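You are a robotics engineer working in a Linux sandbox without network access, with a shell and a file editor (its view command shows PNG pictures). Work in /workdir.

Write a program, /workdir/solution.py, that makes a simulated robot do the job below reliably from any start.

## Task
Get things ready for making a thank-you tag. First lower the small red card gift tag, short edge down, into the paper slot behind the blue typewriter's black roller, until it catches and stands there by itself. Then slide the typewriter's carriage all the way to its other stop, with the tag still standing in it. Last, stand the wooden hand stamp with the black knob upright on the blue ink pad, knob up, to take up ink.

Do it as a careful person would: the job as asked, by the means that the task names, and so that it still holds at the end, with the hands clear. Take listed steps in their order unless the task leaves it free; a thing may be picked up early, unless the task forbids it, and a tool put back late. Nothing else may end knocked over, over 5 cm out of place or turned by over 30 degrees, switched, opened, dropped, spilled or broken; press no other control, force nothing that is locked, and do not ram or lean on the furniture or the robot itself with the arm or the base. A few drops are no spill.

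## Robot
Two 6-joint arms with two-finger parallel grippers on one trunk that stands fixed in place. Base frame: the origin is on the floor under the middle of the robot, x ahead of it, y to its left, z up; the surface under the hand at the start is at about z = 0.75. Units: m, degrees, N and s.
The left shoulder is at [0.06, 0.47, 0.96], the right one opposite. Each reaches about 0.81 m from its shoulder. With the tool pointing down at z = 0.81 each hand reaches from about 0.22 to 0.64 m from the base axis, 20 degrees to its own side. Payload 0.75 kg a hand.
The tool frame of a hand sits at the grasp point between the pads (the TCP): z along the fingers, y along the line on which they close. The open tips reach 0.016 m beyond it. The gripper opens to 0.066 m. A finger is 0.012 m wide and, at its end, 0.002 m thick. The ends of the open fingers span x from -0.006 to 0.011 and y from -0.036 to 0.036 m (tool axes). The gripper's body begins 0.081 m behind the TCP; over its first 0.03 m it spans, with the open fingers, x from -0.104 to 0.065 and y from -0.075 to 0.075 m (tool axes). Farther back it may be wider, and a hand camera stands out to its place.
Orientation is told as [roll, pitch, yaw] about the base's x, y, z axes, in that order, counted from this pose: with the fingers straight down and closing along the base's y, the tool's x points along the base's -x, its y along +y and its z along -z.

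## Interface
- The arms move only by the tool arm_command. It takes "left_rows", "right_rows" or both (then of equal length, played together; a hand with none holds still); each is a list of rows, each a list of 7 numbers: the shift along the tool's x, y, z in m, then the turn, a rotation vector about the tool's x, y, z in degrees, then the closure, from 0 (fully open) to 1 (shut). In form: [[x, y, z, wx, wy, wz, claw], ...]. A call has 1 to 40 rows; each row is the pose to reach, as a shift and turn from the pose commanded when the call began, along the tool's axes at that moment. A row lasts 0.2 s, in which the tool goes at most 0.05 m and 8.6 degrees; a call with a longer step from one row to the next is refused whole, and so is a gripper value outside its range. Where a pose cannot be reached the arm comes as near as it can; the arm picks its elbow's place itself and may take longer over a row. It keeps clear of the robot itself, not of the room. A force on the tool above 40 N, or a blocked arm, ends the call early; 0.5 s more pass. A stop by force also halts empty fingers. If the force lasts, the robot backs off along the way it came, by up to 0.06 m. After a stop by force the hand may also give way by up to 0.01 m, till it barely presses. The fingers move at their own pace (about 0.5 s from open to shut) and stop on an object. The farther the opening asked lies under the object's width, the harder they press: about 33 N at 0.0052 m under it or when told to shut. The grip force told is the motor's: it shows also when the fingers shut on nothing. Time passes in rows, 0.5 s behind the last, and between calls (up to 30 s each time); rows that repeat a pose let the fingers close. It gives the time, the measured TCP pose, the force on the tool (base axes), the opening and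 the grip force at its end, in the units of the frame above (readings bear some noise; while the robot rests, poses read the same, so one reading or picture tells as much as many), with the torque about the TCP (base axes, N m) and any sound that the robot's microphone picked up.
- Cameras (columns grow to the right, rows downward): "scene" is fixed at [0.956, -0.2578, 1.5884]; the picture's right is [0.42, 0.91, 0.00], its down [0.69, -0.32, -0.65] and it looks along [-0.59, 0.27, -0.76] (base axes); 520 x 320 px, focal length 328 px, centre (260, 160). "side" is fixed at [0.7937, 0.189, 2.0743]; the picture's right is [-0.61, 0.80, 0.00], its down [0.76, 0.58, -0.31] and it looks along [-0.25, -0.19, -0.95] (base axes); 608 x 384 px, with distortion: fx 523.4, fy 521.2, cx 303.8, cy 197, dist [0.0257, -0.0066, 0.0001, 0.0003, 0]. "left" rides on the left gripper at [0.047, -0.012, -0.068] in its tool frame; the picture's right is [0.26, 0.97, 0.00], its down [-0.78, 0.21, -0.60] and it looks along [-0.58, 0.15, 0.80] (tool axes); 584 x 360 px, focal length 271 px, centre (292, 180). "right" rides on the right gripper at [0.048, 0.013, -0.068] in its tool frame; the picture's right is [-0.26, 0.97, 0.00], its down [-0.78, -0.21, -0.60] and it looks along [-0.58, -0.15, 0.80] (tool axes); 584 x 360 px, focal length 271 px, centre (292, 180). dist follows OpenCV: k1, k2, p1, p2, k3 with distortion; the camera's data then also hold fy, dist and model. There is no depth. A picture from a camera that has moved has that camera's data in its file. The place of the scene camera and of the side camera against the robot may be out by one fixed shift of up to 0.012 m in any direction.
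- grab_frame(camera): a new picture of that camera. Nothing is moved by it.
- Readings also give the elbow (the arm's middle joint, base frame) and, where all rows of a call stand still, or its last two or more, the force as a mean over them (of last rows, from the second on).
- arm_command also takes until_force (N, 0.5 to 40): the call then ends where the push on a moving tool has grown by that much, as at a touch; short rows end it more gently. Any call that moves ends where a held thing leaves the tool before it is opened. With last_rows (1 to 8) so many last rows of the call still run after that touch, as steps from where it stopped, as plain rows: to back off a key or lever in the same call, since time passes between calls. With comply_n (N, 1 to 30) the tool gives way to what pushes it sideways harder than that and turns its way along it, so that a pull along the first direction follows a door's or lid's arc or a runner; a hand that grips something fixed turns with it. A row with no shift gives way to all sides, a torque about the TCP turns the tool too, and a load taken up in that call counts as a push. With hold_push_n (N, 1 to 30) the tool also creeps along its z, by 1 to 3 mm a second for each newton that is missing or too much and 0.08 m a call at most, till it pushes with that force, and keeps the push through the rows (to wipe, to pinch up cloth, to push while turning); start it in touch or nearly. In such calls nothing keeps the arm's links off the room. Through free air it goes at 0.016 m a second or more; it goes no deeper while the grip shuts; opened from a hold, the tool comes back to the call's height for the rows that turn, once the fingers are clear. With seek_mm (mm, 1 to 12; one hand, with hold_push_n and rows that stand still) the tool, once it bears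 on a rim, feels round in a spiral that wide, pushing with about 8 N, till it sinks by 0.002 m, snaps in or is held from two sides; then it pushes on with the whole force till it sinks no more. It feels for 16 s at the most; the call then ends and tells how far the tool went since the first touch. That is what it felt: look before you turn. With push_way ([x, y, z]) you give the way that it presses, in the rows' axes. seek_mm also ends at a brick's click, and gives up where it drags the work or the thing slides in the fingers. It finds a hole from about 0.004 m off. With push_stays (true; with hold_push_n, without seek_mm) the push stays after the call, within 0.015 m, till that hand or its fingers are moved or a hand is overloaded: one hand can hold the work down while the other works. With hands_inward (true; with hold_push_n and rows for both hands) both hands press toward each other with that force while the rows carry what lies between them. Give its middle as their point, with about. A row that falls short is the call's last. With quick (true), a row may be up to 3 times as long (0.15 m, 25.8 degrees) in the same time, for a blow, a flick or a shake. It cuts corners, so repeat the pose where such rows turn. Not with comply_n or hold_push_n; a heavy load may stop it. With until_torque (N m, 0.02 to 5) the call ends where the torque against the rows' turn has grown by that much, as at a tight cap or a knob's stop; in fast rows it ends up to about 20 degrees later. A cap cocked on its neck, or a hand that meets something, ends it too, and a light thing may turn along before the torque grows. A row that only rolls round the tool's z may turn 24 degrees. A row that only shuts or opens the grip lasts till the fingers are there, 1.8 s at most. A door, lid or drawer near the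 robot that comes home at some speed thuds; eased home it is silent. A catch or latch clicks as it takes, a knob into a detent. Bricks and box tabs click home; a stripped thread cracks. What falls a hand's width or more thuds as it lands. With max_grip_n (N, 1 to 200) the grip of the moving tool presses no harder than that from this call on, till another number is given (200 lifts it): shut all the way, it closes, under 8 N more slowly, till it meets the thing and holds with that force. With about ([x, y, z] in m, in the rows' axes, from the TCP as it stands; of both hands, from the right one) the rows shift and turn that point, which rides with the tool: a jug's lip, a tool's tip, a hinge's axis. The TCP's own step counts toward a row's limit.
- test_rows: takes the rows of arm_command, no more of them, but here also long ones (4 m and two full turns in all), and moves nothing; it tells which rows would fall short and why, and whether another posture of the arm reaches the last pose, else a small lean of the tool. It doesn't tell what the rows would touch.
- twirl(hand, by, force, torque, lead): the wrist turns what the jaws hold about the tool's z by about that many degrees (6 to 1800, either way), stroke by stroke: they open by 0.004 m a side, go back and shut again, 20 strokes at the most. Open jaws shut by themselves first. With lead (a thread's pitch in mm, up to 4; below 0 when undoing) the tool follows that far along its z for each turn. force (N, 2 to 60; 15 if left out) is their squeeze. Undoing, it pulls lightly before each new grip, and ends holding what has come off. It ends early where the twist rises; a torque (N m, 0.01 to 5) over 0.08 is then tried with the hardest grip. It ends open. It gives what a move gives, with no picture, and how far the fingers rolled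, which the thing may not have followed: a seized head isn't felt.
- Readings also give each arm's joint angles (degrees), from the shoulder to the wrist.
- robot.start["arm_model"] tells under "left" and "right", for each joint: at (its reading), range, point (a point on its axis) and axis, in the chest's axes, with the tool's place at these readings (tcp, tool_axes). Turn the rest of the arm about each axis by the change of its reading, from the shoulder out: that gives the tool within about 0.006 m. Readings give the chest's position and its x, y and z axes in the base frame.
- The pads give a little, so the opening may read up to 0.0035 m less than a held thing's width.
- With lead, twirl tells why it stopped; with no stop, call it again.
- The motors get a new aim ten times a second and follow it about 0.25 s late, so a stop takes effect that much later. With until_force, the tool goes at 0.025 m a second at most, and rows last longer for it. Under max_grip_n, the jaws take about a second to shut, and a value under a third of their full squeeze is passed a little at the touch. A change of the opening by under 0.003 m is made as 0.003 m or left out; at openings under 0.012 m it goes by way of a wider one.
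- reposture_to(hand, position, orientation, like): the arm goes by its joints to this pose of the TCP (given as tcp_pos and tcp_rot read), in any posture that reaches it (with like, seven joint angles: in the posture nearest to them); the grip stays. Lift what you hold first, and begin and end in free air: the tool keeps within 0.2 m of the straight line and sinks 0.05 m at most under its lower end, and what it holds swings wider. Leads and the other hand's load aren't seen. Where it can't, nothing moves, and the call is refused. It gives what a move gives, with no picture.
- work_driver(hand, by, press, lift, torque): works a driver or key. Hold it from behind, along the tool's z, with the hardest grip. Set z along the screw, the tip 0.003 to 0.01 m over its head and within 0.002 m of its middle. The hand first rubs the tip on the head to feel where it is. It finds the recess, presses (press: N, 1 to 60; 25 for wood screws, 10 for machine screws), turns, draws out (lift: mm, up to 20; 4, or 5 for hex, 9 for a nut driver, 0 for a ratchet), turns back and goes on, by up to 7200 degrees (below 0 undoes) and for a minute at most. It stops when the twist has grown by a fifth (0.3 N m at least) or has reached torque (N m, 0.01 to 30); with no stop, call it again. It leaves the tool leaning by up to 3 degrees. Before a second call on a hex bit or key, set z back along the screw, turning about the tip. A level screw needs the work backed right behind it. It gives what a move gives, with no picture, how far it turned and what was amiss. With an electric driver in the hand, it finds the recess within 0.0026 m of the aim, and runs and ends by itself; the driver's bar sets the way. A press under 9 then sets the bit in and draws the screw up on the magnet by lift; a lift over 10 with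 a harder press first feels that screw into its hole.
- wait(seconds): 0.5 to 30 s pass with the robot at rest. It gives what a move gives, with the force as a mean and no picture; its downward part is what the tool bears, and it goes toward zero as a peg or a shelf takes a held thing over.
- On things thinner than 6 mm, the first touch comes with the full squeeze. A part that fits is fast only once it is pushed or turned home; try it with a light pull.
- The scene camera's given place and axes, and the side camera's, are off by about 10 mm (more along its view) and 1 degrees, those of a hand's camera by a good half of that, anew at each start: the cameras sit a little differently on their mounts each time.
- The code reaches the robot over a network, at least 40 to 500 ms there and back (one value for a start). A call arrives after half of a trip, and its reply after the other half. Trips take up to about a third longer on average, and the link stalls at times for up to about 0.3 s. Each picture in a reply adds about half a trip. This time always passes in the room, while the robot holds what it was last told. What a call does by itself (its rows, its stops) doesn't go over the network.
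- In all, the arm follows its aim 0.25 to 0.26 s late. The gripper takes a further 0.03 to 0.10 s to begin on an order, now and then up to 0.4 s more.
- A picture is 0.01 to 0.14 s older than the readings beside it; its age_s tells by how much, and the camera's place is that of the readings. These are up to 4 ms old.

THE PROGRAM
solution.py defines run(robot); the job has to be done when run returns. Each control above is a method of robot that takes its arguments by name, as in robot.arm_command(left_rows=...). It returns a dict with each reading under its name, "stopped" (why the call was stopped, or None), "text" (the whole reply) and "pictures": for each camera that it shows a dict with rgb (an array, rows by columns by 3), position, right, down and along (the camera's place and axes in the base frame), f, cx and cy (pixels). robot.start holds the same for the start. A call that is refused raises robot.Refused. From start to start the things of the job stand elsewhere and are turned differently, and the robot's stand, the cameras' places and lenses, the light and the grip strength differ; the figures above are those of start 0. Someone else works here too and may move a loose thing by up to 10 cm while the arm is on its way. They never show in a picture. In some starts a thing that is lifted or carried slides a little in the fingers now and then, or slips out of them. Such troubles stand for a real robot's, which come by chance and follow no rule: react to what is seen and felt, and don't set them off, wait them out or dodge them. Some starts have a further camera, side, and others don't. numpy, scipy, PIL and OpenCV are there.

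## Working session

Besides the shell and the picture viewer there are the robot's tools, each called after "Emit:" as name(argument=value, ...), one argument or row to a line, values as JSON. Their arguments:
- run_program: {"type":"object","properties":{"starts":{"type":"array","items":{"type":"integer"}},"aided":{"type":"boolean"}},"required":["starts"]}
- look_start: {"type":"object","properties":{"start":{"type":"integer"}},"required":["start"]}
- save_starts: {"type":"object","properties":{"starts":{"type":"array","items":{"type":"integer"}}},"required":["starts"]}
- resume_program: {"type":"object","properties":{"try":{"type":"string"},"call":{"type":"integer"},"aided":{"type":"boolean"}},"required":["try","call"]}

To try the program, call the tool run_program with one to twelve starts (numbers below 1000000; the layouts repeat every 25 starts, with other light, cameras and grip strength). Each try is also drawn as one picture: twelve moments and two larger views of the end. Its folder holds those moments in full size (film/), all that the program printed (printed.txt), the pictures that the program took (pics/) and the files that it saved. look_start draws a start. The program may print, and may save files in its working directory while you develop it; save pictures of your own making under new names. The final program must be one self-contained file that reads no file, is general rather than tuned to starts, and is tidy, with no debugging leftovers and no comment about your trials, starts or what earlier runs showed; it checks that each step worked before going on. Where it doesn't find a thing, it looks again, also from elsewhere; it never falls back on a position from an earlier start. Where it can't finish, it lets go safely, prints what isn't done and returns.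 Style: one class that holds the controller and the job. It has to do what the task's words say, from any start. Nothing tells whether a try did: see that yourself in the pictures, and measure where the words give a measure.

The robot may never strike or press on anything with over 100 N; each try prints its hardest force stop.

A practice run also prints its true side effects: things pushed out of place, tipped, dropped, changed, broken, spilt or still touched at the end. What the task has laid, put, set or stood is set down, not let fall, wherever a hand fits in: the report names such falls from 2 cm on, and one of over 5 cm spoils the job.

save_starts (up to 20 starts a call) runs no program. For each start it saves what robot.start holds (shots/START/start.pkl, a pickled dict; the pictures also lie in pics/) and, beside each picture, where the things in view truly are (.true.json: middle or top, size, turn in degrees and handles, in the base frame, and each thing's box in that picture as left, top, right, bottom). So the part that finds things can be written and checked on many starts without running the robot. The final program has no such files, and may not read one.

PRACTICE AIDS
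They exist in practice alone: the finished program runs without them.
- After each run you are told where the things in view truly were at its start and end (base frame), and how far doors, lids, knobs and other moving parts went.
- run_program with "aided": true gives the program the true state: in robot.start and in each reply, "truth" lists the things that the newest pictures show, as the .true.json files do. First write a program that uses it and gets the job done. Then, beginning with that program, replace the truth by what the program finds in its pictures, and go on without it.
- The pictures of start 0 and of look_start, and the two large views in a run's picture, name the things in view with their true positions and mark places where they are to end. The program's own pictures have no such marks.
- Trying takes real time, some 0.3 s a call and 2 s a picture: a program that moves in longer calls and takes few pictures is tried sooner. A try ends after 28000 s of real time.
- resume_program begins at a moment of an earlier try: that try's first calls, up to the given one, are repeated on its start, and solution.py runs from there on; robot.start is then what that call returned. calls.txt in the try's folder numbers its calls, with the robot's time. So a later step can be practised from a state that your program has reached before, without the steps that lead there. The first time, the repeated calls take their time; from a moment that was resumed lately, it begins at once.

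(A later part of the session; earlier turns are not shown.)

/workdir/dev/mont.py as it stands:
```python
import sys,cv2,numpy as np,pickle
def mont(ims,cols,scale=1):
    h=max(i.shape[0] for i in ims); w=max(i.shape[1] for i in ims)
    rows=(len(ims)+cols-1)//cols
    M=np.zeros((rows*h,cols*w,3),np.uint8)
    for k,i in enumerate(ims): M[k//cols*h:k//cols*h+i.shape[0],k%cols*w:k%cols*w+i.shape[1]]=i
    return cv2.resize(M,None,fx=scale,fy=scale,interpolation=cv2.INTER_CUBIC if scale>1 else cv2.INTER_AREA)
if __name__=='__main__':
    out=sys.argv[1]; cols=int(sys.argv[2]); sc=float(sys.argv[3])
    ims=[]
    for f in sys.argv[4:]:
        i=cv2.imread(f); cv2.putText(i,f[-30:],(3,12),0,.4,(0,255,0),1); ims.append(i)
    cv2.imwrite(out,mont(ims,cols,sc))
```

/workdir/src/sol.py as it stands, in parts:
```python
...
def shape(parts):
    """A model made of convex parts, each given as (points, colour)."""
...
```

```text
truly, at the end (base frame, m): gift tag middle [0.489, 0.036, 0.883], turned -90.0 degrees; typewriter paper slot top [0.486, 0.04, 0.833], turned -90.0 degrees; typewriter carriage middle [0.469, 0.042, 0.846], slid to 0.09 (shut 0.0, open 0.09); thanks stamp middle [0.501, 0.386, 0.799], turned -20.0 degrees; blue ink pad middle [0.5, 0.383, 0.757], turned 175.0 degrees; gum arabic pot middle [0.53, -0.33, 0.784], turned -90.0 degrees; letter p key middle [0.307, -0.151, 0.81], slid to -0.0 (shut 0.0, open 0.009); digit 0 key middle [0.328, -0.14, 0.819], slid to -0.0 (shut 0.0, open 0.009); letter o key middle [0.307, -0.129, 0.81], slid to -0.0 (shut 0.0, open 0.009); digit 9 key middle [0.328, -0.118, 0.819], slid to -0.0 (shut 0.0, open 0.009); letter i key middle [0.307, -0.106, 0.81], slid to -0.0 (shut 0.0, open 0.009); letter k key middle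 [0.286, -0.118, 0.801], slid to -0.0 (shut 0.0, open 0.009); digit 8 key middle [0.328, -0.095, 0.819], slid to -0.0 (shut 0.0, open 0.009); letter j key middle [0.286, -0.095, 0.801], slid to -0.0 (shut 0.0, open 0.009); letter u key middle [0.307, -0.084, 0.81], slid to -0.0 (shut 0.0, open 0.009); digit 7 key middle [0.328, -0.073, 0.819], slid to -0.0 (shut 0.0, open 0.009)
truly, parts that move: typewriter carriage slides from 0 (shut) to 90 (open) mm: 0 at the start, 0 to 90 on the way, 90 at the end; digit 7 key slides from 0 (shut) to 9 (open) mm: -0 at the start, -0 to -0 on the way, -0 at the end; digit 6 key slides from 0 (shut) to 9 (open) mm: -0 at the start, -0 to -0 on the way, -0 at the end; digit 8 key slides from 0 (shut) to 9 (open) mm: -0 at the start, -0 to -0 on the way, -0 at the end; digit 5 key slides from 0 (shut) to 9 (open) mm: -0 at the start, -0 to -0 on the way, -0 at the end; digit 9 key slides from 0 (shut) to 9 (open) mm: -0 at the start, -0 to -0 on the way, -0 at the end; digit 4 key slides from 0 (shut) to 9 (open) mm: -0 at the start, -0 to -0 on the way, -0 at the end; digit 0 key slides from 0 (shut) to 9 (open) mm: -0 at the start, -0 to -0 on the way, -0 at the end
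The job is done.

start 372982: the program ran to its end; ended at 253 s after 134 calls; force stops 1, the hardest at 40 N; side effects: none; picture: runs/062_start372982/film.png
truly, at the start (base frame, m): gift tag middle [0.58, -0.33, 0.819], turned -90.0 degrees; typewriter paper slot top [0.536, -0.05, 0.833], turned -90.0 degrees; typewriter carriage middle [0.519, -0.048, 0.846], slid to 0.0 (shut 0.0, open 0.09); thanks stamp middle [0.452, 0.22, 0.784], turned -128.0 degrees; blue ink pad middle [0.665, 0.221, 0.757], turned -44.0 degrees; digit 0 key middle [0.378, -0.14, 0.819], slid to -0.0 (shut 0.0, open 0.009); digit 9 key middle [0.378, -0.117, 0.819], slid to -0.0 (shut 0.0, open 0.009); digit 8 key middle [0.378, -0.095, 0.819], slid to -0.0 (shut 0.0, open 0.009); letter o key middle [0.357, -0.129, 0.81], slid to -0.0 (shut 0.0, open 0.009); letter p key middle [0.357, -0.151, 0.81], slid to -0.0 (shut 0.0, open 0.009); letter i key middle [0.357, -0.106, 0.81], slid to -0.0 (shut 0.0, open 0.009); digit 7 key middle [0.378, -0.072, 0.819], slid to -0.0 (shut 0.0, open 0.009); letter u key middle [0.357, -0.084, 0.81], slid to -0.0 (shut 0.0, open 0.009); digit 6 key middle [0.378, -0.05, 0.819], slid to -0.0 (shut 0.0, open 0.009); letter l key middle [0.336, -0.14, 0.801], slid to -0.0 (shut 0.0, open 0.009); letter k key middle [0.336, -0.117, 0.801], slid to -0.0 (shut 0.0, open 0.009)
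truly, at the end (base frame, m): gift tag middle [0.533, 0.037, 0.883], turned -90.0 degrees; typewriter paper slot top [0.536, 0.04, 0.833], turned -90.0 degrees; typewriter carriage middle [0.519, 0.042, 0.846], slid to 0.09 (shut 0.0, open 0.09); thanks stamp middle [0.667, 0.22, 0.799], turned -89.0 degrees; blue ink pad middle [0.665, 0.221, 0.757], turned -44.0 degrees; gum arabic pot middle [0.58, -0.33, 0.784], turned -90.0 degrees; letter p key middle [0.357, -0.151, 0.81], slid to -0.0 (shut 0.0, open 0.009); digit 0 key middle [0.378, -0.14, 0.819], slid to -0.0 (shut 0.0, open 0.009); letter l key middle [0.336, -0.14, 0.801], slid to -0.0 (shut 0.0, open 0.009); letter o key middle [0.357, -0.129, 0.81], slid to -0.0 (shut 0.0, open 0.009); digit 9 key middle [0.378, -0.117, 0.819], slid to -0.0 (shut 0.0, open 0.009); letter k key middle [0.336, -0.117, 0.801], slid to -0.0 (shut 0.0, open 0.009); letter i key middle [0.357, -0.106, 0.81], slid to -0.0 (shut 0.0, open 0.009); digit 8 key middle [0.378, -0.095, 0.819], slid to -0.0 (shut 0.0, open 0.009); letter m key middle [0.315, -0.106, 0.792], slid to -0.0 (shut 0.0, open 0.009); letter j key middle [0.336, -0.095, 0.801], slid to -0.0 (shut 0.0, open 0.009)
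truly, parts that move: typewriter carriage slides from 0 (shut) to 90 (open) mm: 0 at the start, 0 to 90 on the way, 90 at the end; digit 0 key slides from 0 (shut) to 9 (open) mm: -0 at the start, -0 to -0 on the way, -0 at the end; digit 9 key slides from 0 (shut) to 9 (open) mm: -0 at the start, -0 to -0 on the way, -0 at the end; digit 8 key slides from 0 (shut) to 9 (open) mm: -0 at the start, -0 to -0 on the way, -0 at the end; letter o key slides from 0 (shut) to 9 (open) mm: -0 at the start, -0 to -0 on the way, -0 at the end; letter p key slides from 0 (shut) to 9 (open) mm: -0 at the start, -0 to -0 on the way, -0 at the end; letter i key slides from 0 (shut) to 9 (open) mm: -0 at the start, -0 to -0 on the way, -0 at the end; digit 7 key slides from 0 (shut) to 9 (open) mm: -0 at the start, -0 to -0 on the way, -0 at the end
The job is done.

start 198408: the program ran to its end; ended at 208 s after 127 calls; force stops 1, the hardest at 40 N; side effects: none; picture: runs/062_start198408/film.png
truly, at the start (base frame, m): gift tag middle [0.53, -0.33, 0.819], turned -90.0 degrees; typewriter paper slot top [0.486, -0.05, 0.833], turned -90.0 degrees; typewriter carriage middle [0.469, -0.048, 0.846], slid to 0.0 (shut 0.0, open 0.09); thanks stamp middle [0.333, 0.181, 0.784], turned -110.0 degrees; blue ink pad middle [0.519, 0.255, 0.757], turned -25.0 degrees; digit 1 key middle [0.328, 0.062, 0.819], slid to -0.0 (shut 0.0, open 0.009); digit 2 key middle [0.328, 0.04, 0.819], slid to -0.0 (shut 0.0, open 0.009); letter q key middle [0.307, 0.051, 0.81], slid to -0.0 (shut 0.0, open 0.009); digit 3 key middle [0.328, 0.017, 0.819], slid to -0.0 (shut 0.0, open 0.009); letter w key middle [0.307, 0.029, 0.81], slid to -0.0 (shut 0.0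, open 0.009); digit 7 key middle [0.328, -0.073, 0.819], slid to -0.0 (shut 0.0, open 0.009); digit 6 key middle [0.328, -0.05, 0.819], slid to -0.0 (shut 0.0, open 0.009); digit 8 key middle [0.328, -0.095, 0.819], slid to -0.0 (shut 0.0, open 0.009); letter a key middle [0.286, 0.04, 0.801], slid to -0.0 (shut 0.0, open 0.009); digit 5 key middle [0.328, -0.028, 0.819], slid to -0.0 (shut 0.0, open 0.009); digit 9 key middle [0.328, -0.118, 0.819], slid to -0.0 (shut 0.0, open 0.009)
truly, at the end (base frame, m): gift tag middle [0.485, 0.036, 0.883], turned -90.0 degrees; typewriter paper slot top [0.486, 0.04, 0.833], turned -90.0 degrees; typewriter carriage middle [0.469, 0.042, 0.846], slid to 0.09 (shut 0.0, open 0.09); thanks stamp middle [0.519, 0.254, 0.799], turned -40.0 degrees; blue ink pad middle [0.519, 0.255, 0.757], turned -25.0 degrees; gum arabic pot middle [0.53, -0.33, 0.784], turned -90.0 degrees; letter p key middle [0.307, -0.151, 0.81], slid to -0.0 (shut 0.0, open 0.009); digit 0 key middle [0.328, -0.14, 0.819], slid to -0.0 (shut 0.0, open 0.009); letter o key middle [0.307, -0.129, 0.81], slid to -0.0 (shut 0.0, open 0.009); letter l key middle [0.286, -0.14, 0.801], slid to -0.0 (shut 0.0, open 0.009); digit 9 key middle [0.328, -0.118, 0.819], slid to -0.0 (shut 0.0, open 0.009); letter i key middle [0.307, -0.106, 0.81], slid to -0.0 (shut 0.0, open 0.009); letter k key middle [0.286, -0.118, 0.801], slid to -0.0 (shut 0.0, open 0.009); digit 8 key middle [0.328, -0.095, 0.819], slid to -0.0 (shut 0.0, open 0.009); letter j key middle [0.286, -0.095, 0.801], slid to -0.0 (shut 0.0, open 0.009); letter u key middle [0.307, -0.084, 0.81], slid to -0.0 (shut 0.0, open 0.009)
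truly, parts that move: typewriter carriage slides from 0 (shut) to 90 (open) mm: 0 at the start, 0 to 90 on the way, 90 at the end; digit 1 key slides from 0 (shut) to 9 (open) mm: -0 at the start, -0 to -0 on the way, -0 at the end; digit 2 key slides from 0 (shut) to 9 (open) mm: -0 at the start, -0 to -0 on the way, -0 at the end; letter q key slides from 0 (shut) to 9 (open) mm: -0 at the start, -0 to -0 on the way, -0 at the end; digit 3 key slides from 0 (shut) to 9 (open) mm: -0 at the start, -0 to -0 on the way, -0 at the end; letter w key slides from 0 (shut) to 9 (open) mm: -0 at the start, -0 to -0 on the way, -0 at the end; digit 7 key slides from 0 (shut) to 9 (open) mm: -0 at the start, -0 to -0 on the way, -0 at the end; digit 6 key slides from 0 (shut) to 9 (open) mm: -0 at the start, -0 to -0 on the way, -0 at the end
The job is done.

start 856334: the program ran to its end; ended at 278 s after 133 calls; force stops 1, the hardest at 40 N; side effects: none; picture: runs/062_start856334/film.png
truly, at the start (base frame, m): gift tag middle [0.53, -0.33, 0.819], turned -90.0 degrees; typewriter paper slot top [0.486, -0.05, 0.833], turned -90.0 degrees; typewriter carriage middle [0.469, -0.048, 0.846], slid to 0.0 (shut 0.0, open 0.09); thanks stamp middle [0.382, 0.171, 0.784], turned -120.0 degrees; blue ink pad middle [0.577, 0.358, 0.757], turned 115.0 degrees; digit 8 key middle [0.328, -0.095, 0.819], slid to -0.0 (shut 0.0, open 0.009); digit 9 key middle [0.328, -0.118, 0.819], slid to -0.0 (shut 0.0, open 0.009); digit 7 key middle [0.328, -0.073, 0.819], slid to -0.0 (shut 0.0, open 0.009); digit 0 key middle [0.328, -0.14, 0.819], slid to -0.0 (shut 0.0, open 0.009); digit 6 key middle [0.328, -0.05, 0.819], slid to -0.0 (shut 0.0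, open 0.009); letter i key middle [0.307, -0.106, 0.81], slid to -0.0 (shut 0.0, open 0.009); letter u key middle [0.307, -0.084, 0.81], slid to -0.0 (shut 0.0, open 0.009); letter o key middle [0.307, -0.129, 0.81], slid to -0.0 (shut 0.0, open 0.009); digit 5 key middle [0.328, -0.028, 0.819], slid to -0.0 (shut 0.0, open 0.009); letter y key middle [0.307, -0.061, 0.81], slid to -0.0 (shut 0.0, open 0.009); letter p key middle [0.307, -0.151, 0.81], slid to -0.0 (shut 0.0, open 0.009)
truly, at the end (base frame, m): gift tag middle [0.489, 0.039, 0.883], turned -90.0 degrees; typewriter paper slot top [0.486, 0.04, 0.833], turned -90.0 degrees; typewriter carriage middle [0.469, 0.042, 0.846], slid to 0.0898 (shut 0.0, open 0.09); thanks stamp middle [0.578, 0.358, 0.799], turned -65.0 degrees; blue ink pad middle [0.577, 0.358, 0.757], turned 115.0 degrees; gum arabic pot middle [0.53, -0.33, 0.784], turned -90.0 degrees; typewriter middle [0.365, -0.05, 0.796], turned -90.0 degrees; space bar middle [0.246, -0.05, 0.784], slid to -0.0 (shut 0.0, open 0.008)
truly, parts that move: typewriter carriage slides from 0 (shut) to 90 (open) mm: 0 at the start, 0 to 90 on the way, 89.8 at the end; digit 8 key slides from 0 (shut) to 9 (open) mm: -0 at the start, -0 to -0 on the way, -0 at the end; digit 9 key slides from 0 (shut) to 9 (open) mm: -0 at the start, -0 to -0 on the way, -0 at the end; digit 7 key slides from 0 (shut) to 9 (open) mm: -0 at the start, -0 to -0 on the way, -0 at the end; digit 0 key slides from 0 (shut) to 9 (open) mm: -0 at the start, -0 to -0 on the way, -0 at the end; digit 6 key slides from 0 (shut) to 9 (open) mm: -0 at the start, -0 to -0 on the way, -0 at the end; letter i key slides from 0 (shut) to 9 (open) mm: -0 at the start, -0 to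 -0 on the way, -0 at the end; letter u key slides from 0 (shut) to 9 (open) mm: -0 at the start, -0 to -0 on the way, -0 at the end
The job is done.

start 429760: the program ran to its end; ended at 283 s after 136 calls; force stops 1, the hardest at 40 N; side effects: none; picture: runs/062_start429760/film.png
truly, at the start (base frame, m): gift tag middle [0.53, -0.33, 0.819], turned -90.0 degrees; typewriter paper slot top [0.486, -0.05, 0.833], turned -90.0 degrees; typewriter carriage middle [0.469, -0.048, 0.846], slid to 0.0 (shut 0.0, open 0.09); thanks stamp middle [0.288, 0.222, 0.784], turned 63.0 degrees; blue ink pad middle [0.551, 0.187, 0.757], turned -136.0 degrees; digit 0 key middle [0.328, -0.14, 0.819], slid to -0.0 (shut 0.0, open 0.009); digit 9 key middle [0.328, -0.117, 0.819], slid to -0.0 (shut 0.0, open 0.009); digit 8 key middle [0.328, -0.095, 0.819], slid to -0.0 (shut 0.0, open 0.009); digit 7 key middle [0.328, -0.072, 0.819], slid to -0.0 (shut 0.0, open 0.009); letter o key middle [0.307, -0.129, 0.81], slid to -0.0 (shut 0.0, open 0.009); letter p key middle [0.307, -0.151, 0.81], slid to -0.0 (shut 0.0, open 0.009); letter i key middle [0.307, -0.106, 0.81], slid to -0.0 (shut 0.0, open 0.009); digit 6 key middle [0.328, -0.05, 0.819], slid to -0.0 (shut 0.0, open 0.009); letter u key middle [0.307, -0.084, 0.81], slid to -0.0 (shut 0.0, open 0.009); letter y key middle [0.307, -0.061, 0.81], slid to -0.0 (shut 0.0, open 0.009); digit 5 key middle [0.328, -0.027, 0.819], slid to -0.0 (shut 0.0, open 0.009)
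truly, at the end (base frame, m): gift tag middle [0.483, 0.037, 0.883], turned -90.0 degrees; typewriter paper slot top [0.486, 0.04, 0.833], turned -90.0 degrees; typewriter carriage middle [0.469, 0.042, 0.846], slid to 0.0899 (shut 0.0, open 0.09); thanks stamp middle [0.56, 0.195, 0.799], turned 89.0 degrees; blue ink pad middle [0.553, 0.186, 0.757], turned -136.0 degrees; gum arabic pot middle [0.53, -0.33, 0.784], turned -90.0 degrees; digit 0 key middle [0.328, -0.14, 0.819], slid to -0.0 (shut 0.0, open 0.009); letter p key middle [0.307, -0.151, 0.81], slid to -0.0 (shut 0.0, open 0.009); letter o key middle [0.307, -0.129, 0.81], slid to -0.0 (shut 0.0, open 0.009); digit 9 key middle [0.328, -0.117, 0.819], slid to -0.0 (shut 0.0, open 0.009); letter l key middle [0.286, -0.14, 0.801], slid to -0.0 (shut 0.0, open 0.009); letter i key middle [0.307, -0.106, 0.81], slid to -0.0 (shut 0.0, open 0.009); letter k key middle [0.286, -0.117, 0.801], slid to -0.0 (shut 0.0, open 0.009); digit 8 key middle [0.328, -0.095, 0.819], slid to -0.0 (shut 0.0, open 0.009); letter j key middle [0.286, -0.095, 0.801], slid to -0.0 (shut 0.0, open 0.009); letter u key middle [0.307, -0.084, 0.81], slid to -0.0 (shut 0.0, open 0.009)
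truly, parts that move: typewriter carriage slides from 0 (shut) to 90 (open) mm: 0 at the start, 0 to 90 on the way, 89.9 at the end; digit 0 key slides from 0 (shut) to 9 (open) mm: -0 at the start, -0 to -0 on the way, -0 at the end; digit 9 key slides from 0 (shut) to 9 (open) mm: -0 at the start, -0 to -0 on the way, -0 at the end; digit 8 key slides from 0 (shut) to 9 (open) mm: -0 at the start, -0 to -0 on the way, -0 at the end; digit 7 key slides from 0 (shut) to 9 (open) mm: -0 at the start, -0 to -0 on the way, -0 at the end; letter o key slides from 0 (shut) to 9 (open) mm: -0 at the start, -0 to -0 on the way, -0 at the end; letter p key slides from 0 (shut) to 9 (open) mm: -0 at the start, -0 to -0 on the way, -0 at the end; letter i key slides from 0 (shut) to 9 (open) mm: -0 at the start, -0 to -0 on the way, -0 at the end
The job is done.

start 11886: the program ran to its end; ended at 291 s after 146 calls; force stops 1, the hardest at 40 N; side effects: none; picture: runs/062_start11886/film.png
truly, at the start (base frame, m): gift tag middle [0.53, -0.33, 0.819], turned -90.0 degrees; typewriter paper slot top [0.486, -0.05, 0.833], turned -90.0 degrees; typewriter carriage middle [0.469, -0.048, 0.846], slid to 0.0 (shut 0.0, open 0.09); thanks stamp middle [0.403, 0.376, 0.784], turned 6.0 degrees; blue ink pad middle [0.543, 0.247, 0.757], turned 165.0 degrees; digit 7 key middle [0.328, -0.073, 0.819], slid to -0.0 (shut 0.0, open 0.009); digit 6 key middle [0.328, -0.05, 0.819], slid to -0.0 (shut 0.0, open 0.009); digit 8 key middle [0.328, -0.095, 0.819], slid to -0.0 (shut 0.0, open 0.009); digit 5 key middle [0.328, -0.028, 0.819], slid to -0.0 (shut 0.0, open 0.009); digit 9 key middle [0.328, -0.118, 0.819], slid to -0.0 (shut 0.0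, open 0.009); letter y key middle [0.307, -0.061, 0.81], slid to -0.0 (shut 0.0, open 0.009); letter u key middle [0.307, -0.084, 0.81], slid to -0.0 (shut 0.0, open 0.009); letter t key middle [0.307, -0.039, 0.81], slid to -0.0 (shut 0.0, open 0.009); digit 4 key middle [0.328, -0.005, 0.819], slid to -0.0 (shut 0.0, open 0.009); letter i key middle [0.307, -0.106, 0.81], slid to -0.0 (shut 0.0, open 0.009); digit 0 key middle [0.328, -0.14, 0.819], slid to -0.0 (shut 0.0, open 0.009)
truly, at the end (base frame, m): gift tag middle [0.484, 0.036, 0.883], turned -90.0 degrees; typewriter paper slot top [0.486, 0.04, 0.833], turned -90.0 degrees; typewriter carriage middle [0.469, 0.042, 0.846], slid to 0.09 (shut 0.0, open 0.09); thanks stamp middle [0.542, 0.247, 0.799], turned 150.0 degrees; blue ink pad middle [0.544, 0.247, 0.757], turned 165.0 degrees; gum arabic pot middle [0.53, -0.33, 0.784], turned -90.0 degrees; letter p key middle [0.307, -0.151, 0.81], slid to -0.0 (shut 0.0, open 0.009); digit 0 key middle [0.328, -0.14, 0.819], slid to -0.0 (shut 0.0, open 0.009); letter o key middle [0.307, -0.129, 0.81], slid to -0.0 (shut 0.0, open 0.009); letter l key middle [0.286, -0.14, 0.801], slid to -0.0 (shut 0.0, open 0.009); digit 9 key middle [0.328, -0.118, 0.819], slid to -0.0 (shut 0.0, open 0.009); letter k key middle [0.286, -0.118, 0.801], slid to -0.0 (shut 0.0, open 0.009); letter i key middle [0.307, -0.106, 0.81], slid to -0.0 (shut 0.0, open 0.009); digit 8 key middle [0.328, -0.095, 0.819], slid to -0.0 (shut 0.0, open 0.009); letter j key middle [0.286, -0.095, 0.801], slid to -0.0 (shut 0.0, open 0.009); letter m key middle [0.265, -0.106, 0.792], slid to -0.0 (shut 0.0, open 0.009)
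truly, parts that move: typewriter carriage slides from 0 (shut) to 90 (open) mm: 0 at the start, 0 to 90 on the way, 90 at the end; digit 7 key slides from 0 (shut) to 9 (open) mm: -0 at the start, -0 to -0 on the way, -0 at the end; digit 6 key slides from 0 (shut) to 9 (open) mm: -0 at the start, -0 to -0 on the way, -0 at the end; digit 8 key slides from 0 (shut) to 9 (open) mm: -0 at the start, -0 to -0 on the way, -0 at the end; digit 5 key slides from 0 (shut) to 9 (open) mm: -0 at the start, -0 to -0 on the way, -0 at the end; digit 9 key slides from 0 (shut) to 9 (open) mm: -0 at the start, -0 to -0 on the way, -0 at the end; letter y key slides from 0 (shut) to 9 (open) mm: -0 at the start, -0 to -0 on the way, -0 at the end; letter u key slides from 0 (shut) to 9 (open) mm: -0 at the start, -0 to -0 on the way, -0 at the end
The job is done.
```

```bash
cd /workdir && ls runs/062_start11886/film | head -20; head -5 runs/062_start11886/calls.txt | cut -c1-250; for d in runs/062_*; do echo "$d: $(grep -i -n 'stop' $d/calls.txt | cut -c1-150 | tr '\n' '|')"; done; python3 - <<'E'
import glob,cv2,numpy as np
ims=[]
for d in sorted(glob.glob('/workdir/runs/062_*')):
    im=cv2.imread(d+'/film.png'); h,w=im.shape[:2]
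    c=im[600:1000,0:640].copy(); c=cv2.resize(c,(512,320),interpolation=cv2.INTER_AREA)
    cv2.putText(c,d.split('start')[1],(5,20),0,.7,(0,255,0),2); ims.append(c)
cv2.imwrite('/tmp/ends.png',np.vstack([np.hstack(ims[i:i+3]) for i in range(0,12,3)]))
E
```

```text
00_0s.png
01_14s.png
02_34s.png
03_58s.png
04_76s.png
05_96s.png
06_115s.png
07_136s.png
08_171s.png
09_217s.png
10_257s.png
11_291s.png
1 2.3 s reposture_to
2 2.6 s grab_frame
3 5.0 s reposture_to
4 5.4 s grab_frame
5 6.9 s grab_frame
runs/062_start11886: 
runs/062_start198408: 
runs/062_start264378: 
runs/062_start372982: 
runs/062_start429760: 
runs/062_start48226: 
runs/062_start517904: 
runs/062_start640056: 
runs/062_start731200: 
runs/062_start83930: 
runs/062_start856334: 
runs/062_start905152: 
```

View /tmp/ends.png

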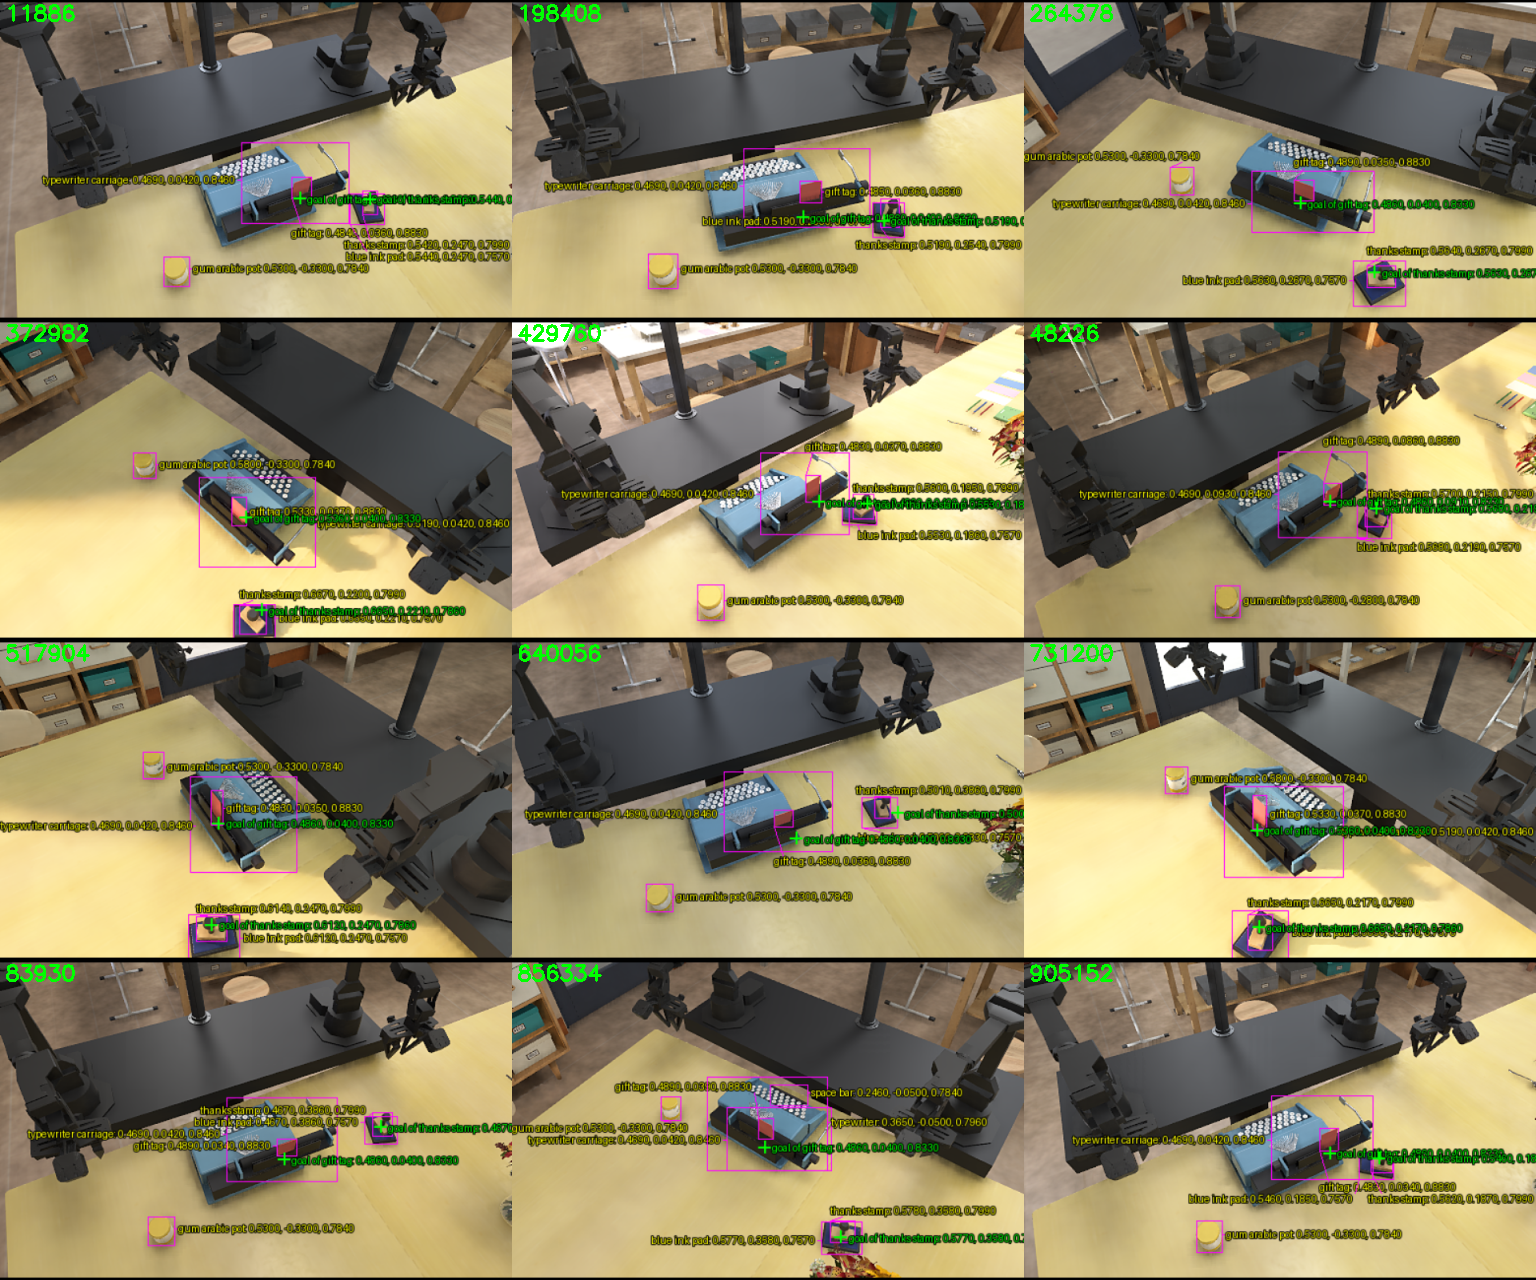

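```bash
cd /workdir && ls runs/062_start11886/pics | grep png | tr '\n' ' '; echo; ls runs/060_start86/pics | grep png | tr '\n' ' '; echo; awk '{printf "%s:%s%s ", $1,$2,substr($4,1,1)}' runs/062_start11886/calls.txt; echo; awk '{printf "%s:%s%s ", $1,$2,substr($4,1,1)}' runs/060_start86/calls.txt
```

```text
000_left.png 000_right.png 000_scene.png 000_side.png 002_left.png 005_right.png 006_scene.png 007_side.png 010_left.png 013_left.png 016_right.png 019_right.png 023_right.png 029_right.png 032_right.png 039_right.png 043_right.png 046_left.png 054_right.png 056_left.png 057_right.png 060_left.png 061_right.png 064_left.png 065_right.png 067_left.png 068_right.png 071_left.png 072_right.png 075_left.png 076_right.png 078_left.png 080_right.png 082_left.png 083_right.png 086_left.png 087_right.png 090_left.png 091_right.png 100_right.png 103_left.png 105_left.png 109_right.png 112_right.png 129_right.png 132_right.png 136_left.png 138_left.png 143_left.png 145_left.png 147_left.png 153_left.png 155_left.png 157_left.png 159_left.png 162_left.png 171_left.png 173_left.png 177_right.png 
000_left.png 000_right.png 000_scene.png 000_side.png 002_left.png 004_right.png 005_scene.png 006_side.png 009_left.png 011_left.png 015_right.png 017_right.png 021_right.png 027_right.png 030_right.png 032_right.png 036_right.png 039_left.png 047_right.png 049_left.png 050_right.png 053_left.png 054_right.png 056_left.png 057_right.png 060_left.png 061_right.png 064_left.png 065_right.png 067_left.png 068_right.png 078_right.png 080_left.png 083_left.png 087_right.png 089_right.png 104_right.png 107_right.png 110_left.png 112_left.png 118_left.png 120_left.png 122_left.png 128_left.png 130_left.png 135_left.png 137_left.png 139_left.png 148_left.png 150_left.png 156_right.png 
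1:2.3r 2:2.6g 3:5.0r 4:5.4g 5:6.9g 6:14.2g 7:17.3r 8:17.6g 9:21.3r 10:21.6g 11:24.4r 12:26.2r 13:26.5g 14:30.1r 15:30.5g 16:34.3r 17:35.7r 18:36.0g 19:40.4r 20:42.2a 21:43.9a 22:44.9a 23:45.2g 24:46.9a 25:47.2g 26:49.3a 27:50.3a 28:51.3a 29:52.3a 30:53.3a 31:53.7g 32:56.3a 33:58.1a 34:58.4g 35:61.0a 36:62.9r 37:63.2g 38:66.2r 39:67.8r 40:70.1r 41:70.5g 42:73.4a 43:73.7g 44:75.9g 45:78.4a 46:78.8g 47:80.3g 48:83.0a 49:83.3g 50:84.7g 51:86.8a 52:87.2g 53:88.8g 54:91.3a 55:91.6g 56:93.2g 57:95.9a 58:96.3g 59:98.0g 60:100.7a 61:101.1g 62:102.8g 63:105.9a 64:106.2g 65:107.7g 66:110.1a 67:110.5g 68:112.0g 69:114.5a 70:114.8g 71:116.6g 72:119.6a 73:121.3a 74:122.3a 75:123.5a 76:125.4r 77:128.1r 78:128.4g 79:136.4r 80:136.8g 81:139.4r 82:139.8g 83:152.8r 84:154.6a 85:154.9g 86:162.1a 87:162.4g 88:170.8a 89:173.0a 90:176.8a 91:180.9a 92:185.0a 93:188.8a 94:191.2a 95:192.6a 96:194.5a 97:196.1a 98:197.4a 99:198.5a 100:200.3a 101:200.6g 102:205.6r 103:206.0g 104:215.8r 105:217.3r 106:217.6g 107:220.2r 108:220.5g 109:228.6r 110:230.4a 111:232.1a 112:232.4g 113:234.3a 114:234.6g 115:236.6a 116:236.9g 117:239.3a 118:240.7a 119:242.7a 120:244.5a 121:244.8g 122:248.9r 123:249.2g 124:251.7a 125:252.0g 126:254.3a 127:254.7g 128:257.2a 129:257.6g 130:260.5a 131:262.0a 132:263.9a 133:266.1a 134:267.2a 135:268.8a 136:271.9r 137:272.2g 138:274.6r 139:275.0g 140:277.2a 141:278.6r 142:280.5r 143:280.9g 144:291.2r 
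1:1.7r 2:1.9g 3:4.0r 4:4.2g 5:5.5g 6:10.1g 7:13.0r 8:13.2g 9:16.3r 10:16.5g 11:19.1r 12:20.8r 13:21.0g 14:24.1r 15:24.3g 16:27.0r 17:28.2r 18:28.4g 19:32.8r 20:34.6a 21:36.1a 22:37.0a 23:37.3g 24:38.7a 25:39.0g 26:40.7a 27:40.9g 28:43.0a 29:44.5a 30:44.7g 31:47.0a 32:48.8r 33:49.0g 34:51.5r 35:53.0r 36:55.1r 37:55.3g 38:58.0a 39:58.2g 40:59.6g 41:62.2a 42:62.4g 43:63.6g 44:65.9a 45:66.2g 46:67.5g 47:69.7a 48:70.0g 49:71.4g 50:74.3a 51:74.5g 52:75.8g 53:78.5a 54:78.8g 55:80.2g 56:83.3a 57:85.1a 58:86.2a 59:87.3a 60:89.0r 61:91.6r 62:91.8g 63:96.2r 64:96.4g 65:99.2r 66:99.5g 67:109.2r 68:110.8a 69:111.1g 70:113.5a 71:113.7g 72:118.3a 73:120.4a 74:124.1a 75:127.8a 76:131.5a 77:134.5a 78:137.0a 79:138.3a 80:140.1a 81:141.6a 82:143.1a 83:143.3g 84:146.5r 85:146.8g 86:150.4r 87:151.6r 88:151.8g 89:154.2r 90:154.4g 91:159.5r 92:161.2a 93:162.7a 94:163.0g 95:164.8a 96:165.1g 97:166.9a 98:167.1g 99:169.5a 100:170.6a 101:172.5a 102:174.0a 103:174.3g 104:178.3r 105:178.5g 106:180.6a 107:181.5a 108:182.5a 109:182.7g 110:184.9a 111:185.1g 112:187.4a 113:187.6g 114:190.0a 115:191.3a 116:193.0a 117:195.1a 118:196.0a 119:197.5a 120:199.9r 121:200.1g 122:201.9r 123:202.2g 124:204.1a 125:205.0a 126:206.4r 127:208.2r 128:208.4g 129:211.8r 
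```

```bash
cd /workdir/runs/062_start11886/pics && python3 /workdir/dev/mont.py /tmp/m.png 4 0.66 039_right.png 043_right.png 054_right.png 061_right.png 065_right.png 068_right.png 072_right.png 076_right.png 080_right.png 083_right.png 087_right.png 091_right.png 064_left.png 075_left.png 082_left.png 090_left.png
```

```text
(no output)
```

View /tmp/m.png

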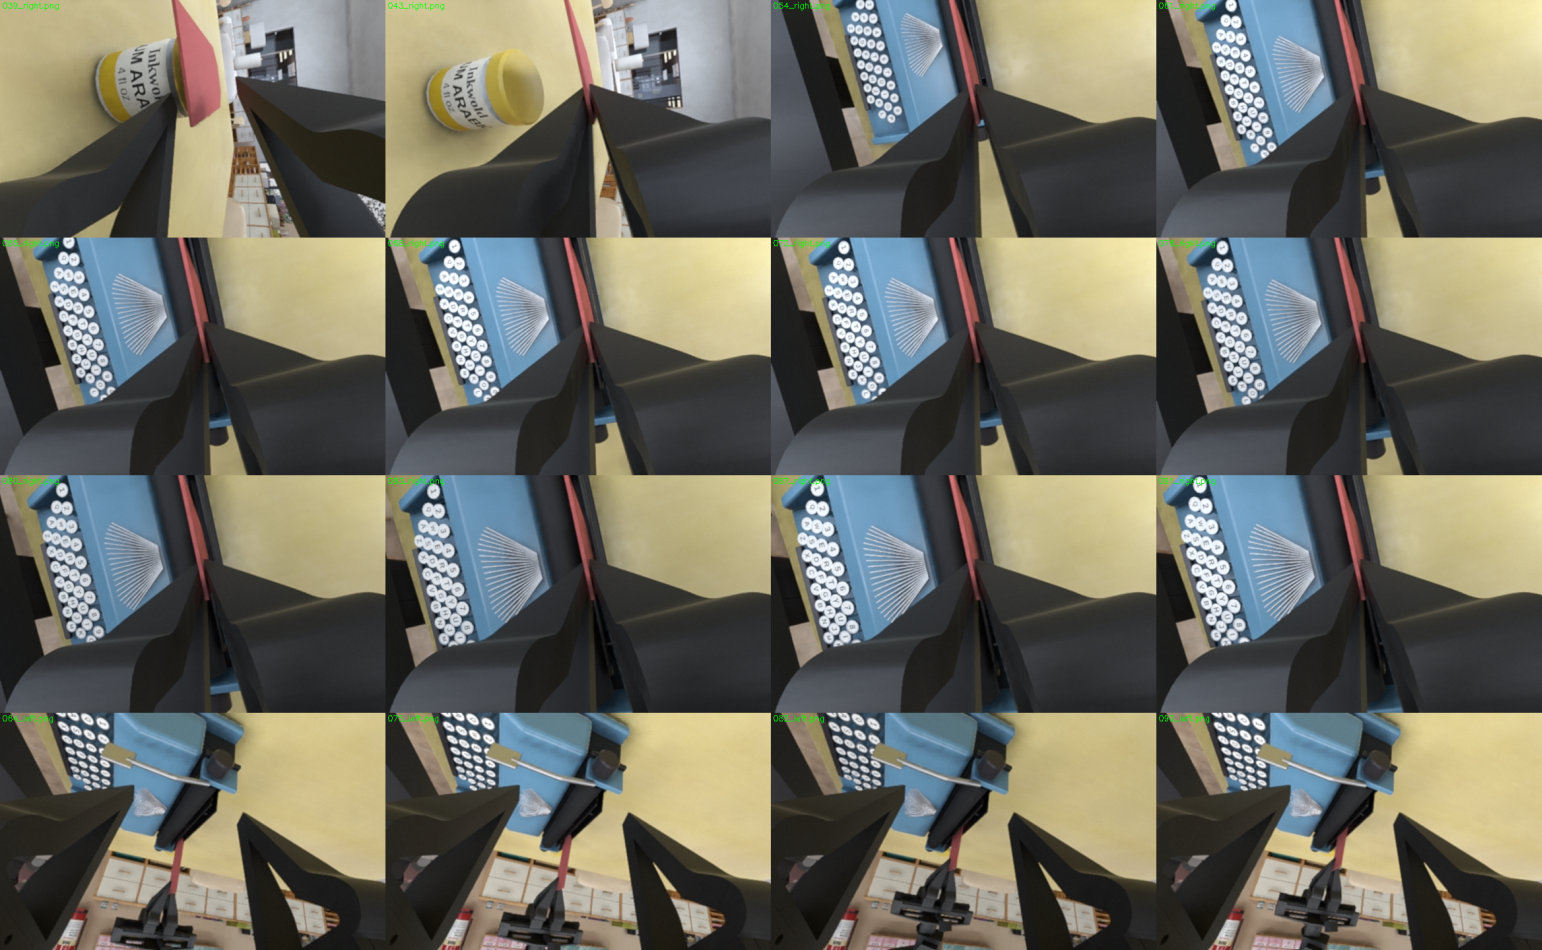

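Emit:
run_program(
  starts=[604112,77338,358264,921490,145716,682942,239168,810394,463620,35846,574072,998299],
)

```text
start 604112: the program ran to its end; ended at 249 s after 137 calls; force stops 1, the hardest at 40 N; side effects: none; picture: runs/063_start604112/film.png
truly, at the start (base frame, m): gift tag middle [0.53, -0.33, 0.819], turned -90.0 degrees; typewriter paper slot top [0.486, -0.05, 0.833], turned -90.0 degrees; typewriter carriage middle [0.469, -0.048, 0.846], slid to 0.0 (shut 0.0, open 0.09); thanks stamp middle [0.23, 0.145, 0.784], turned 160.0 degrees; blue ink pad middle [0.586, 0.348, 0.757], turned -97.0 degrees; digit 7 key middle [0.328, -0.073, 0.819], slid to -0.0 (shut 0.0, open 0.009); digit 6 key middle [0.328, -0.05, 0.819], slid to -0.0 (shut 0.0, open 0.009); digit 8 key middle [0.328, -0.095, 0.819], slid to -0.0 (shut 0.0, open 0.009); digit 5 key middle [0.328, -0.028, 0.819], slid to -0.0 (shut 0.0, open 0.009); digit 9 key middle [0.328, -0.118, 0.819], slid to -0.0 (shut 0.0, open 0.009); digit 4 key middle [0.328, -0.005, 0.819], slid to -0.0 (shut 0.0, open 0.009); letter y key middle [0.307, -0.061, 0.81], slid to -0.0 (shut 0.0, open 0.009); letter u key middle [0.307, -0.084, 0.81], slid to -0.0 (shut 0.0, open 0.009); digit 0 key middle [0.328, -0.14, 0.819], slid to -0.0 (shut 0.0, open 0.009); letter t key middle [0.307, -0.039, 0.81], slid to -0.0 (shut 0.0, open 0.009); letter i key middle [0.307, -0.106, 0.81], slid to -0.0 (shut 0.0, open 0.009)
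truly, at the end (base frame, m): gift tag middle [0.483, 0.034, 0.883], turned -90.0 degrees; typewriter paper slot top [0.486, 0.04, 0.833], turned -90.0 degrees; typewriter carriage middle [0.469, 0.042, 0.846], slid to 0.09 (shut 0.0, open 0.09); thanks stamp middle [0.586, 0.347, 0.799], turned -112.0 degrees; blue ink pad middle [0.586, 0.348, 0.757], turned -97.0 degrees; gum arabic pot middle [0.53, -0.33, 0.784], turned -90.0 degrees; letter p key middle [0.307, -0.151, 0.81], slid to -0.0 (shut 0.0, open 0.009); digit 0 key middle [0.328, -0.14, 0.819], slid to -0.0 (shut 0.0, open 0.009); letter o key middle [0.307, -0.129, 0.81], slid to -0.0 (shut 0.0, open 0.009); letter l key middle [0.286, -0.14, 0.801], slid to -0.0 (shut 0.0, open 0.009); digit 9 key middle [0.328, -0.118, 0.819], slid to -0.0 (shut 0.0, open 0.009); letter k key middle [0.286, -0.118, 0.801], slid to -0.0 (shut 0.0, open 0.009); letter i key middle [0.307, -0.106, 0.81], slid to -0.0 (shut 0.0, open 0.009); digit 8 key middle [0.328, -0.095, 0.819], slid to -0.0 (shut 0.0, open 0.009); letter j key middle [0.286, -0.095, 0.801], slid to -0.0 (shut 0.0, open 0.009); letter m key middle [0.265, -0.106, 0.792], slid to -0.0 (shut 0.0, open 0.009)
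truly, parts that move: typewriter carriage slides from 0 (shut) to 90 (open) mm: 0 at the start, 0 to 90 on the way, 90 at the end; digit 7 key slides from 0 (shut) to 9 (open) mm: -0 at the start, -0 to -0 on the way, -0 at the end; digit 6 key slides from 0 (shut) to 9 (open) mm: -0 at the start, -0 to -0 on the way, -0 at the end; digit 8 key slides from 0 (shut) to 9 (open) mm: -0 at the start, -0 to -0 on the way, -0 at the end; digit 5 key slides from 0 (shut) to 9 (open) mm: -0 at the start, -0 to -0 on the way, -0 at the end; digit 9 key slides from 0 (shut) to 9 (open) mm: -0 at the start, -0 to -0 on the way, -0 at the end; digit 4 key slides from 0 (shut) to 9 (open) mm: -0 at the start, -0 to -0 on the way, -0 at the end; letter y key slides from 0 (shut) to 9 (open) mm: -0 at the start, -0 to -0 on the way, -0 at the end
The job is done.

start 77338: the program ran to its end; ended at 219 s after 129 calls; force stops 1, the hardest at 40 N; side effects: none; picture: runs/063_start77338/film.png
truly, at the start (base frame, m): gift tag middle [0.53, -0.28, 0.819], turned -90.0 degrees; typewriter paper slot top [0.486, 0.0, 0.833], turned -90.0 degrees; typewriter carriage middle [0.469, 0.002, 0.846], slid to 0.0 (shut 0.0, open 0.09); thanks stamp middle [0.369, 0.344, 0.784], turned 33.0 degrees; blue ink pad middle [0.467, 0.42, 0.757], turned 83.0 degrees; digit 7 key middle [0.328, -0.023, 0.819], slid to -0.0 (shut 0.0, open 0.009); digit 6 key middle [0.328, 0.0, 0.819], slid to -0.0 (shut 0.0, open 0.009); digit 8 key middle [0.328, -0.045, 0.819], slid to -0.0 (shut 0.0, open 0.009); digit 5 key middle [0.328, 0.022, 0.819], slid to -0.0 (shut 0.0, open 0.009); digit 9 key middle [0.328, -0.068, 0.819], slid to -0.0 (shut 0.0, open 0.009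); letter y key middle [0.307, -0.011, 0.81], slid to -0.0 (shut 0.0, open 0.009); letter u key middle [0.307, -0.034, 0.81], slid to -0.0 (shut 0.0, open 0.009); letter t key middle [0.307, 0.011, 0.81], slid to -0.0 (shut 0.0, open 0.009); letter i key middle [0.307, -0.056, 0.81], slid to -0.0 (shut 0.0, open 0.009); digit 4 key middle [0.328, 0.045, 0.819], slid to -0.0 (shut 0.0, open 0.009); digit 0 key middle [0.328, -0.09, 0.819], slid to -0.0 (shut 0.0, open 0.009)
truly, at the end (base frame, m): gift tag middle [0.484, 0.083, 0.883], turned -90.0 degrees; typewriter paper slot top [0.486, 0.09, 0.833], turned -90.0 degrees; typewriter carriage middle [0.469, 0.092, 0.846], slid to 0.09 (shut 0.0, open 0.09); thanks stamp middle [0.47, 0.42, 0.799], turned 67.0 degrees; blue ink pad middle [0.467, 0.42, 0.757], turned 83.0 degrees; gum arabic pot middle [0.53, -0.28, 0.784], turned -90.0 degrees; letter n key middle [0.265, -0.034, 0.792], slid to -0.0 (shut 0.0, open 0.009)
truly, parts that move: typewriter carriage slides from 0 (shut) to 90 (open) mm: 0 at the start, 0 to 90 on the way, 90 at the end; digit 7 key slides from 0 (shut) to 9 (open) mm: -0 at the start, -0 to -0 on the way, -0 at the end; digit 6 key slides from 0 (shut) to 9 (open) mm: -0 at the start, -0 to -0 on the way, -0 at the end; digit 8 key slides from 0 (shut) to 9 (open) mm: -0 at the start, -0 to -0 on the way, -0 at the end; digit 5 key slides from 0 (shut) to 9 (open) mm: -0 at the start, -0 to -0 on the way, -0 at the end; digit 9 key slides from 0 (shut) to 9 (open) mm: -0 at the start, -0 to -0 on the way, -0 at the end; letter y key slides from 0 (shut) to 9 (open) mm: -0 at the start, -0 to -0 on the way, -0 at the end; letter u key slides from 0 (shut) to 9 (open) mm: -0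 at the start, -0 to -0 on the way, -0 at the end
The job is done.

start 358264: the program ran to its end; ended at 234 s after 127 calls; force stops 1, the hardest at 40 N; side effects: none; picture: runs/063_start358264/film.png
truly, at the start (base frame, m): gift tag middle [0.53, -0.33, 0.819], turned -90.0 degrees; typewriter paper slot top [0.486, -0.05, 0.833], turned -90.0 degrees; typewriter carriage middle [0.469, -0.048, 0.846], slid to 0.0 (shut 0.0, open 0.09); thanks stamp middle [0.348, 0.216, 0.784], turned 166.0 degrees; blue ink pad middle [0.468, 0.322, 0.757], turned -93.0 degrees; digit 7 key middle [0.328, -0.073, 0.819], slid to -0.0 (shut 0.0, open 0.009); digit 6 key middle [0.328, -0.05, 0.819], slid to -0.0 (shut 0.0, open 0.009); digit 8 key middle [0.328, -0.095, 0.819], slid to -0.0 (shut 0.0, open 0.009); digit 5 key middle [0.328, -0.028, 0.819], slid to -0.0 (shut 0.0, open 0.009); digit 9 key middle [0.328, -0.118, 0.819], slid to -0.0 (shut 0.0, open 0.009); digit 4 key middle [0.328, -0.005, 0.819], slid to -0.0 (shut 0.0, open 0.009); letter y key middle [0.307, -0.061, 0.81], slid to -0.0 (shut 0.0, open 0.009); letter u key middle [0.307, -0.084, 0.81], slid to -0.0 (shut 0.0, open 0.009); letter t key middle [0.307, -0.039, 0.81], slid to -0.0 (shut 0.0, open 0.009); letter i key middle [0.307, -0.106, 0.81], slid to -0.0 (shut 0.0, open 0.009); letter r key middle [0.307, -0.016, 0.81], slid to -0.0 (shut 0.0, open 0.009)
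truly, at the end (base frame, m): gift tag middle [0.483, 0.034, 0.883], turned -90.0 degrees; typewriter paper slot top [0.486, 0.04, 0.833], turned -90.0 degrees; typewriter carriage middle [0.469, 0.042, 0.846], slid to 0.0898 (shut 0.0, open 0.09); thanks stamp middle [0.468, 0.323, 0.799], turned -108.0 degrees; blue ink pad middle [0.468, 0.322, 0.757], turned -93.0 degrees; gum arabic pot middle [0.53, -0.33, 0.784], turned -90.0 degrees; letter p key middle [0.307, -0.151, 0.81], slid to -0.0 (shut 0.0, open 0.009); digit 0 key middle [0.328, -0.14, 0.819], slid to -0.0 (shut 0.0, open 0.009); letter o key middle [0.307, -0.129, 0.81], slid to -0.0 (shut 0.0, open 0.009); digit 9 key middle [0.328, -0.118, 0.819], slid to -0.0 (shut 0.0, open 0.009); letter l key middle [0.286, -0.14, 0.801], slid to -0.0 (shut 0.0, open 0.009); letter i key middle [0.307, -0.106, 0.81], slid to -0.0 (shut 0.0, open 0.009); letter k key middle [0.286, -0.118, 0.801], slid to -0.0 (shut 0.0, open 0.009); digit 8 key middle [0.328, -0.095, 0.819], slid to -0.0 (shut 0.0, open 0.009); letter j key middle [0.286, -0.095, 0.801], slid to -0.0 (shut 0.0, open 0.009); letter u key middle [0.307, -0.084, 0.81], slid to -0.0 (shut 0.0, open 0.009)
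truly, parts that move: typewriter carriage slides from 0 (shut) to 90 (open) mm: 0 at the start, 0 to 90 on the way, 89.8 at the end; digit 7 key slides from 0 (shut) to 9 (open) mm: -0 at the start, -0 to -0 on the way, -0 at the end; digit 6 key slides from 0 (shut) to 9 (open) mm: -0 at the start, -0 to -0 on the way, -0 at the end; digit 8 key slides from 0 (shut) to 9 (open) mm: -0 at the start, -0 to -0 on the way, -0 at the end; digit 5 key slides from 0 (shut) to 9 (open) mm: -0 at the start, -0 to -0 on the way, -0 at the end; digit 9 key slides from 0 (shut) to 9 (open) mm: -0 at the start, -0 to -0 on the way, -0 at the end; digit 4 key slides from 0 (shut) to 9 (open) mm: -0 at the start, -0 to -0 on the way, -0 at the end; letter y key slides from 0 (shut) to 9 (open) mm: -0 at the start, -0 to -0 on the way, -0 at the end
The job is done.

start 921490: the program ran to its end; ended at 222 s after 122 calls; force stops 1, the hardest at 40 N; side effects: none; picture: runs/063_start921490/film.png
truly, at the start (base frame, m): gift tag middle [0.53, -0.38, 0.819], turned -90.0 degrees; typewriter paper slot top [0.486, -0.1, 0.833], turned -90.0 degrees; typewriter carriage middle [0.469, -0.098, 0.846], slid to 0.0 (shut 0.0, open 0.09); thanks stamp middle [0.399, 0.128, 0.784], turned -46.0 degrees; blue ink pad middle [0.459, 0.344, 0.757], turned -80.0 degrees; digit 1 key middle [0.328, 0.013, 0.819], slid to -0.0 (shut 0.0, open 0.009); digit 2 key middle [0.328, -0.01, 0.819], slid to -0.0 (shut 0.0, open 0.009); letter q key middle [0.307, 0.001, 0.81], slid to -0.0 (shut 0.0, open 0.009); digit 6 key middle [0.328, -0.1, 0.819], slid to -0.0 (shut 0.0, open 0.009); digit 7 key middle [0.328, -0.122, 0.819], slid to -0.0 (shut 0.0,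 open 0.009); digit 5 key middle [0.328, -0.077, 0.819], slid to -0.0 (shut 0.0, open 0.009); digit 8 key middle [0.328, -0.145, 0.819], slid to -0.0 (shut 0.0, open 0.009); digit 3 key middle [0.328, -0.032, 0.819], slid to -0.0 (shut 0.0, open 0.009); letter w key middle [0.307, -0.021, 0.81], slid to -0.0 (shut 0.0, open 0.009); letter y key middle [0.307, -0.111, 0.81], slid to -0.0 (shut 0.0, open 0.009); digit 4 key middle [0.328, -0.055, 0.819], slid to -0.0 (shut 0.0, open 0.009)
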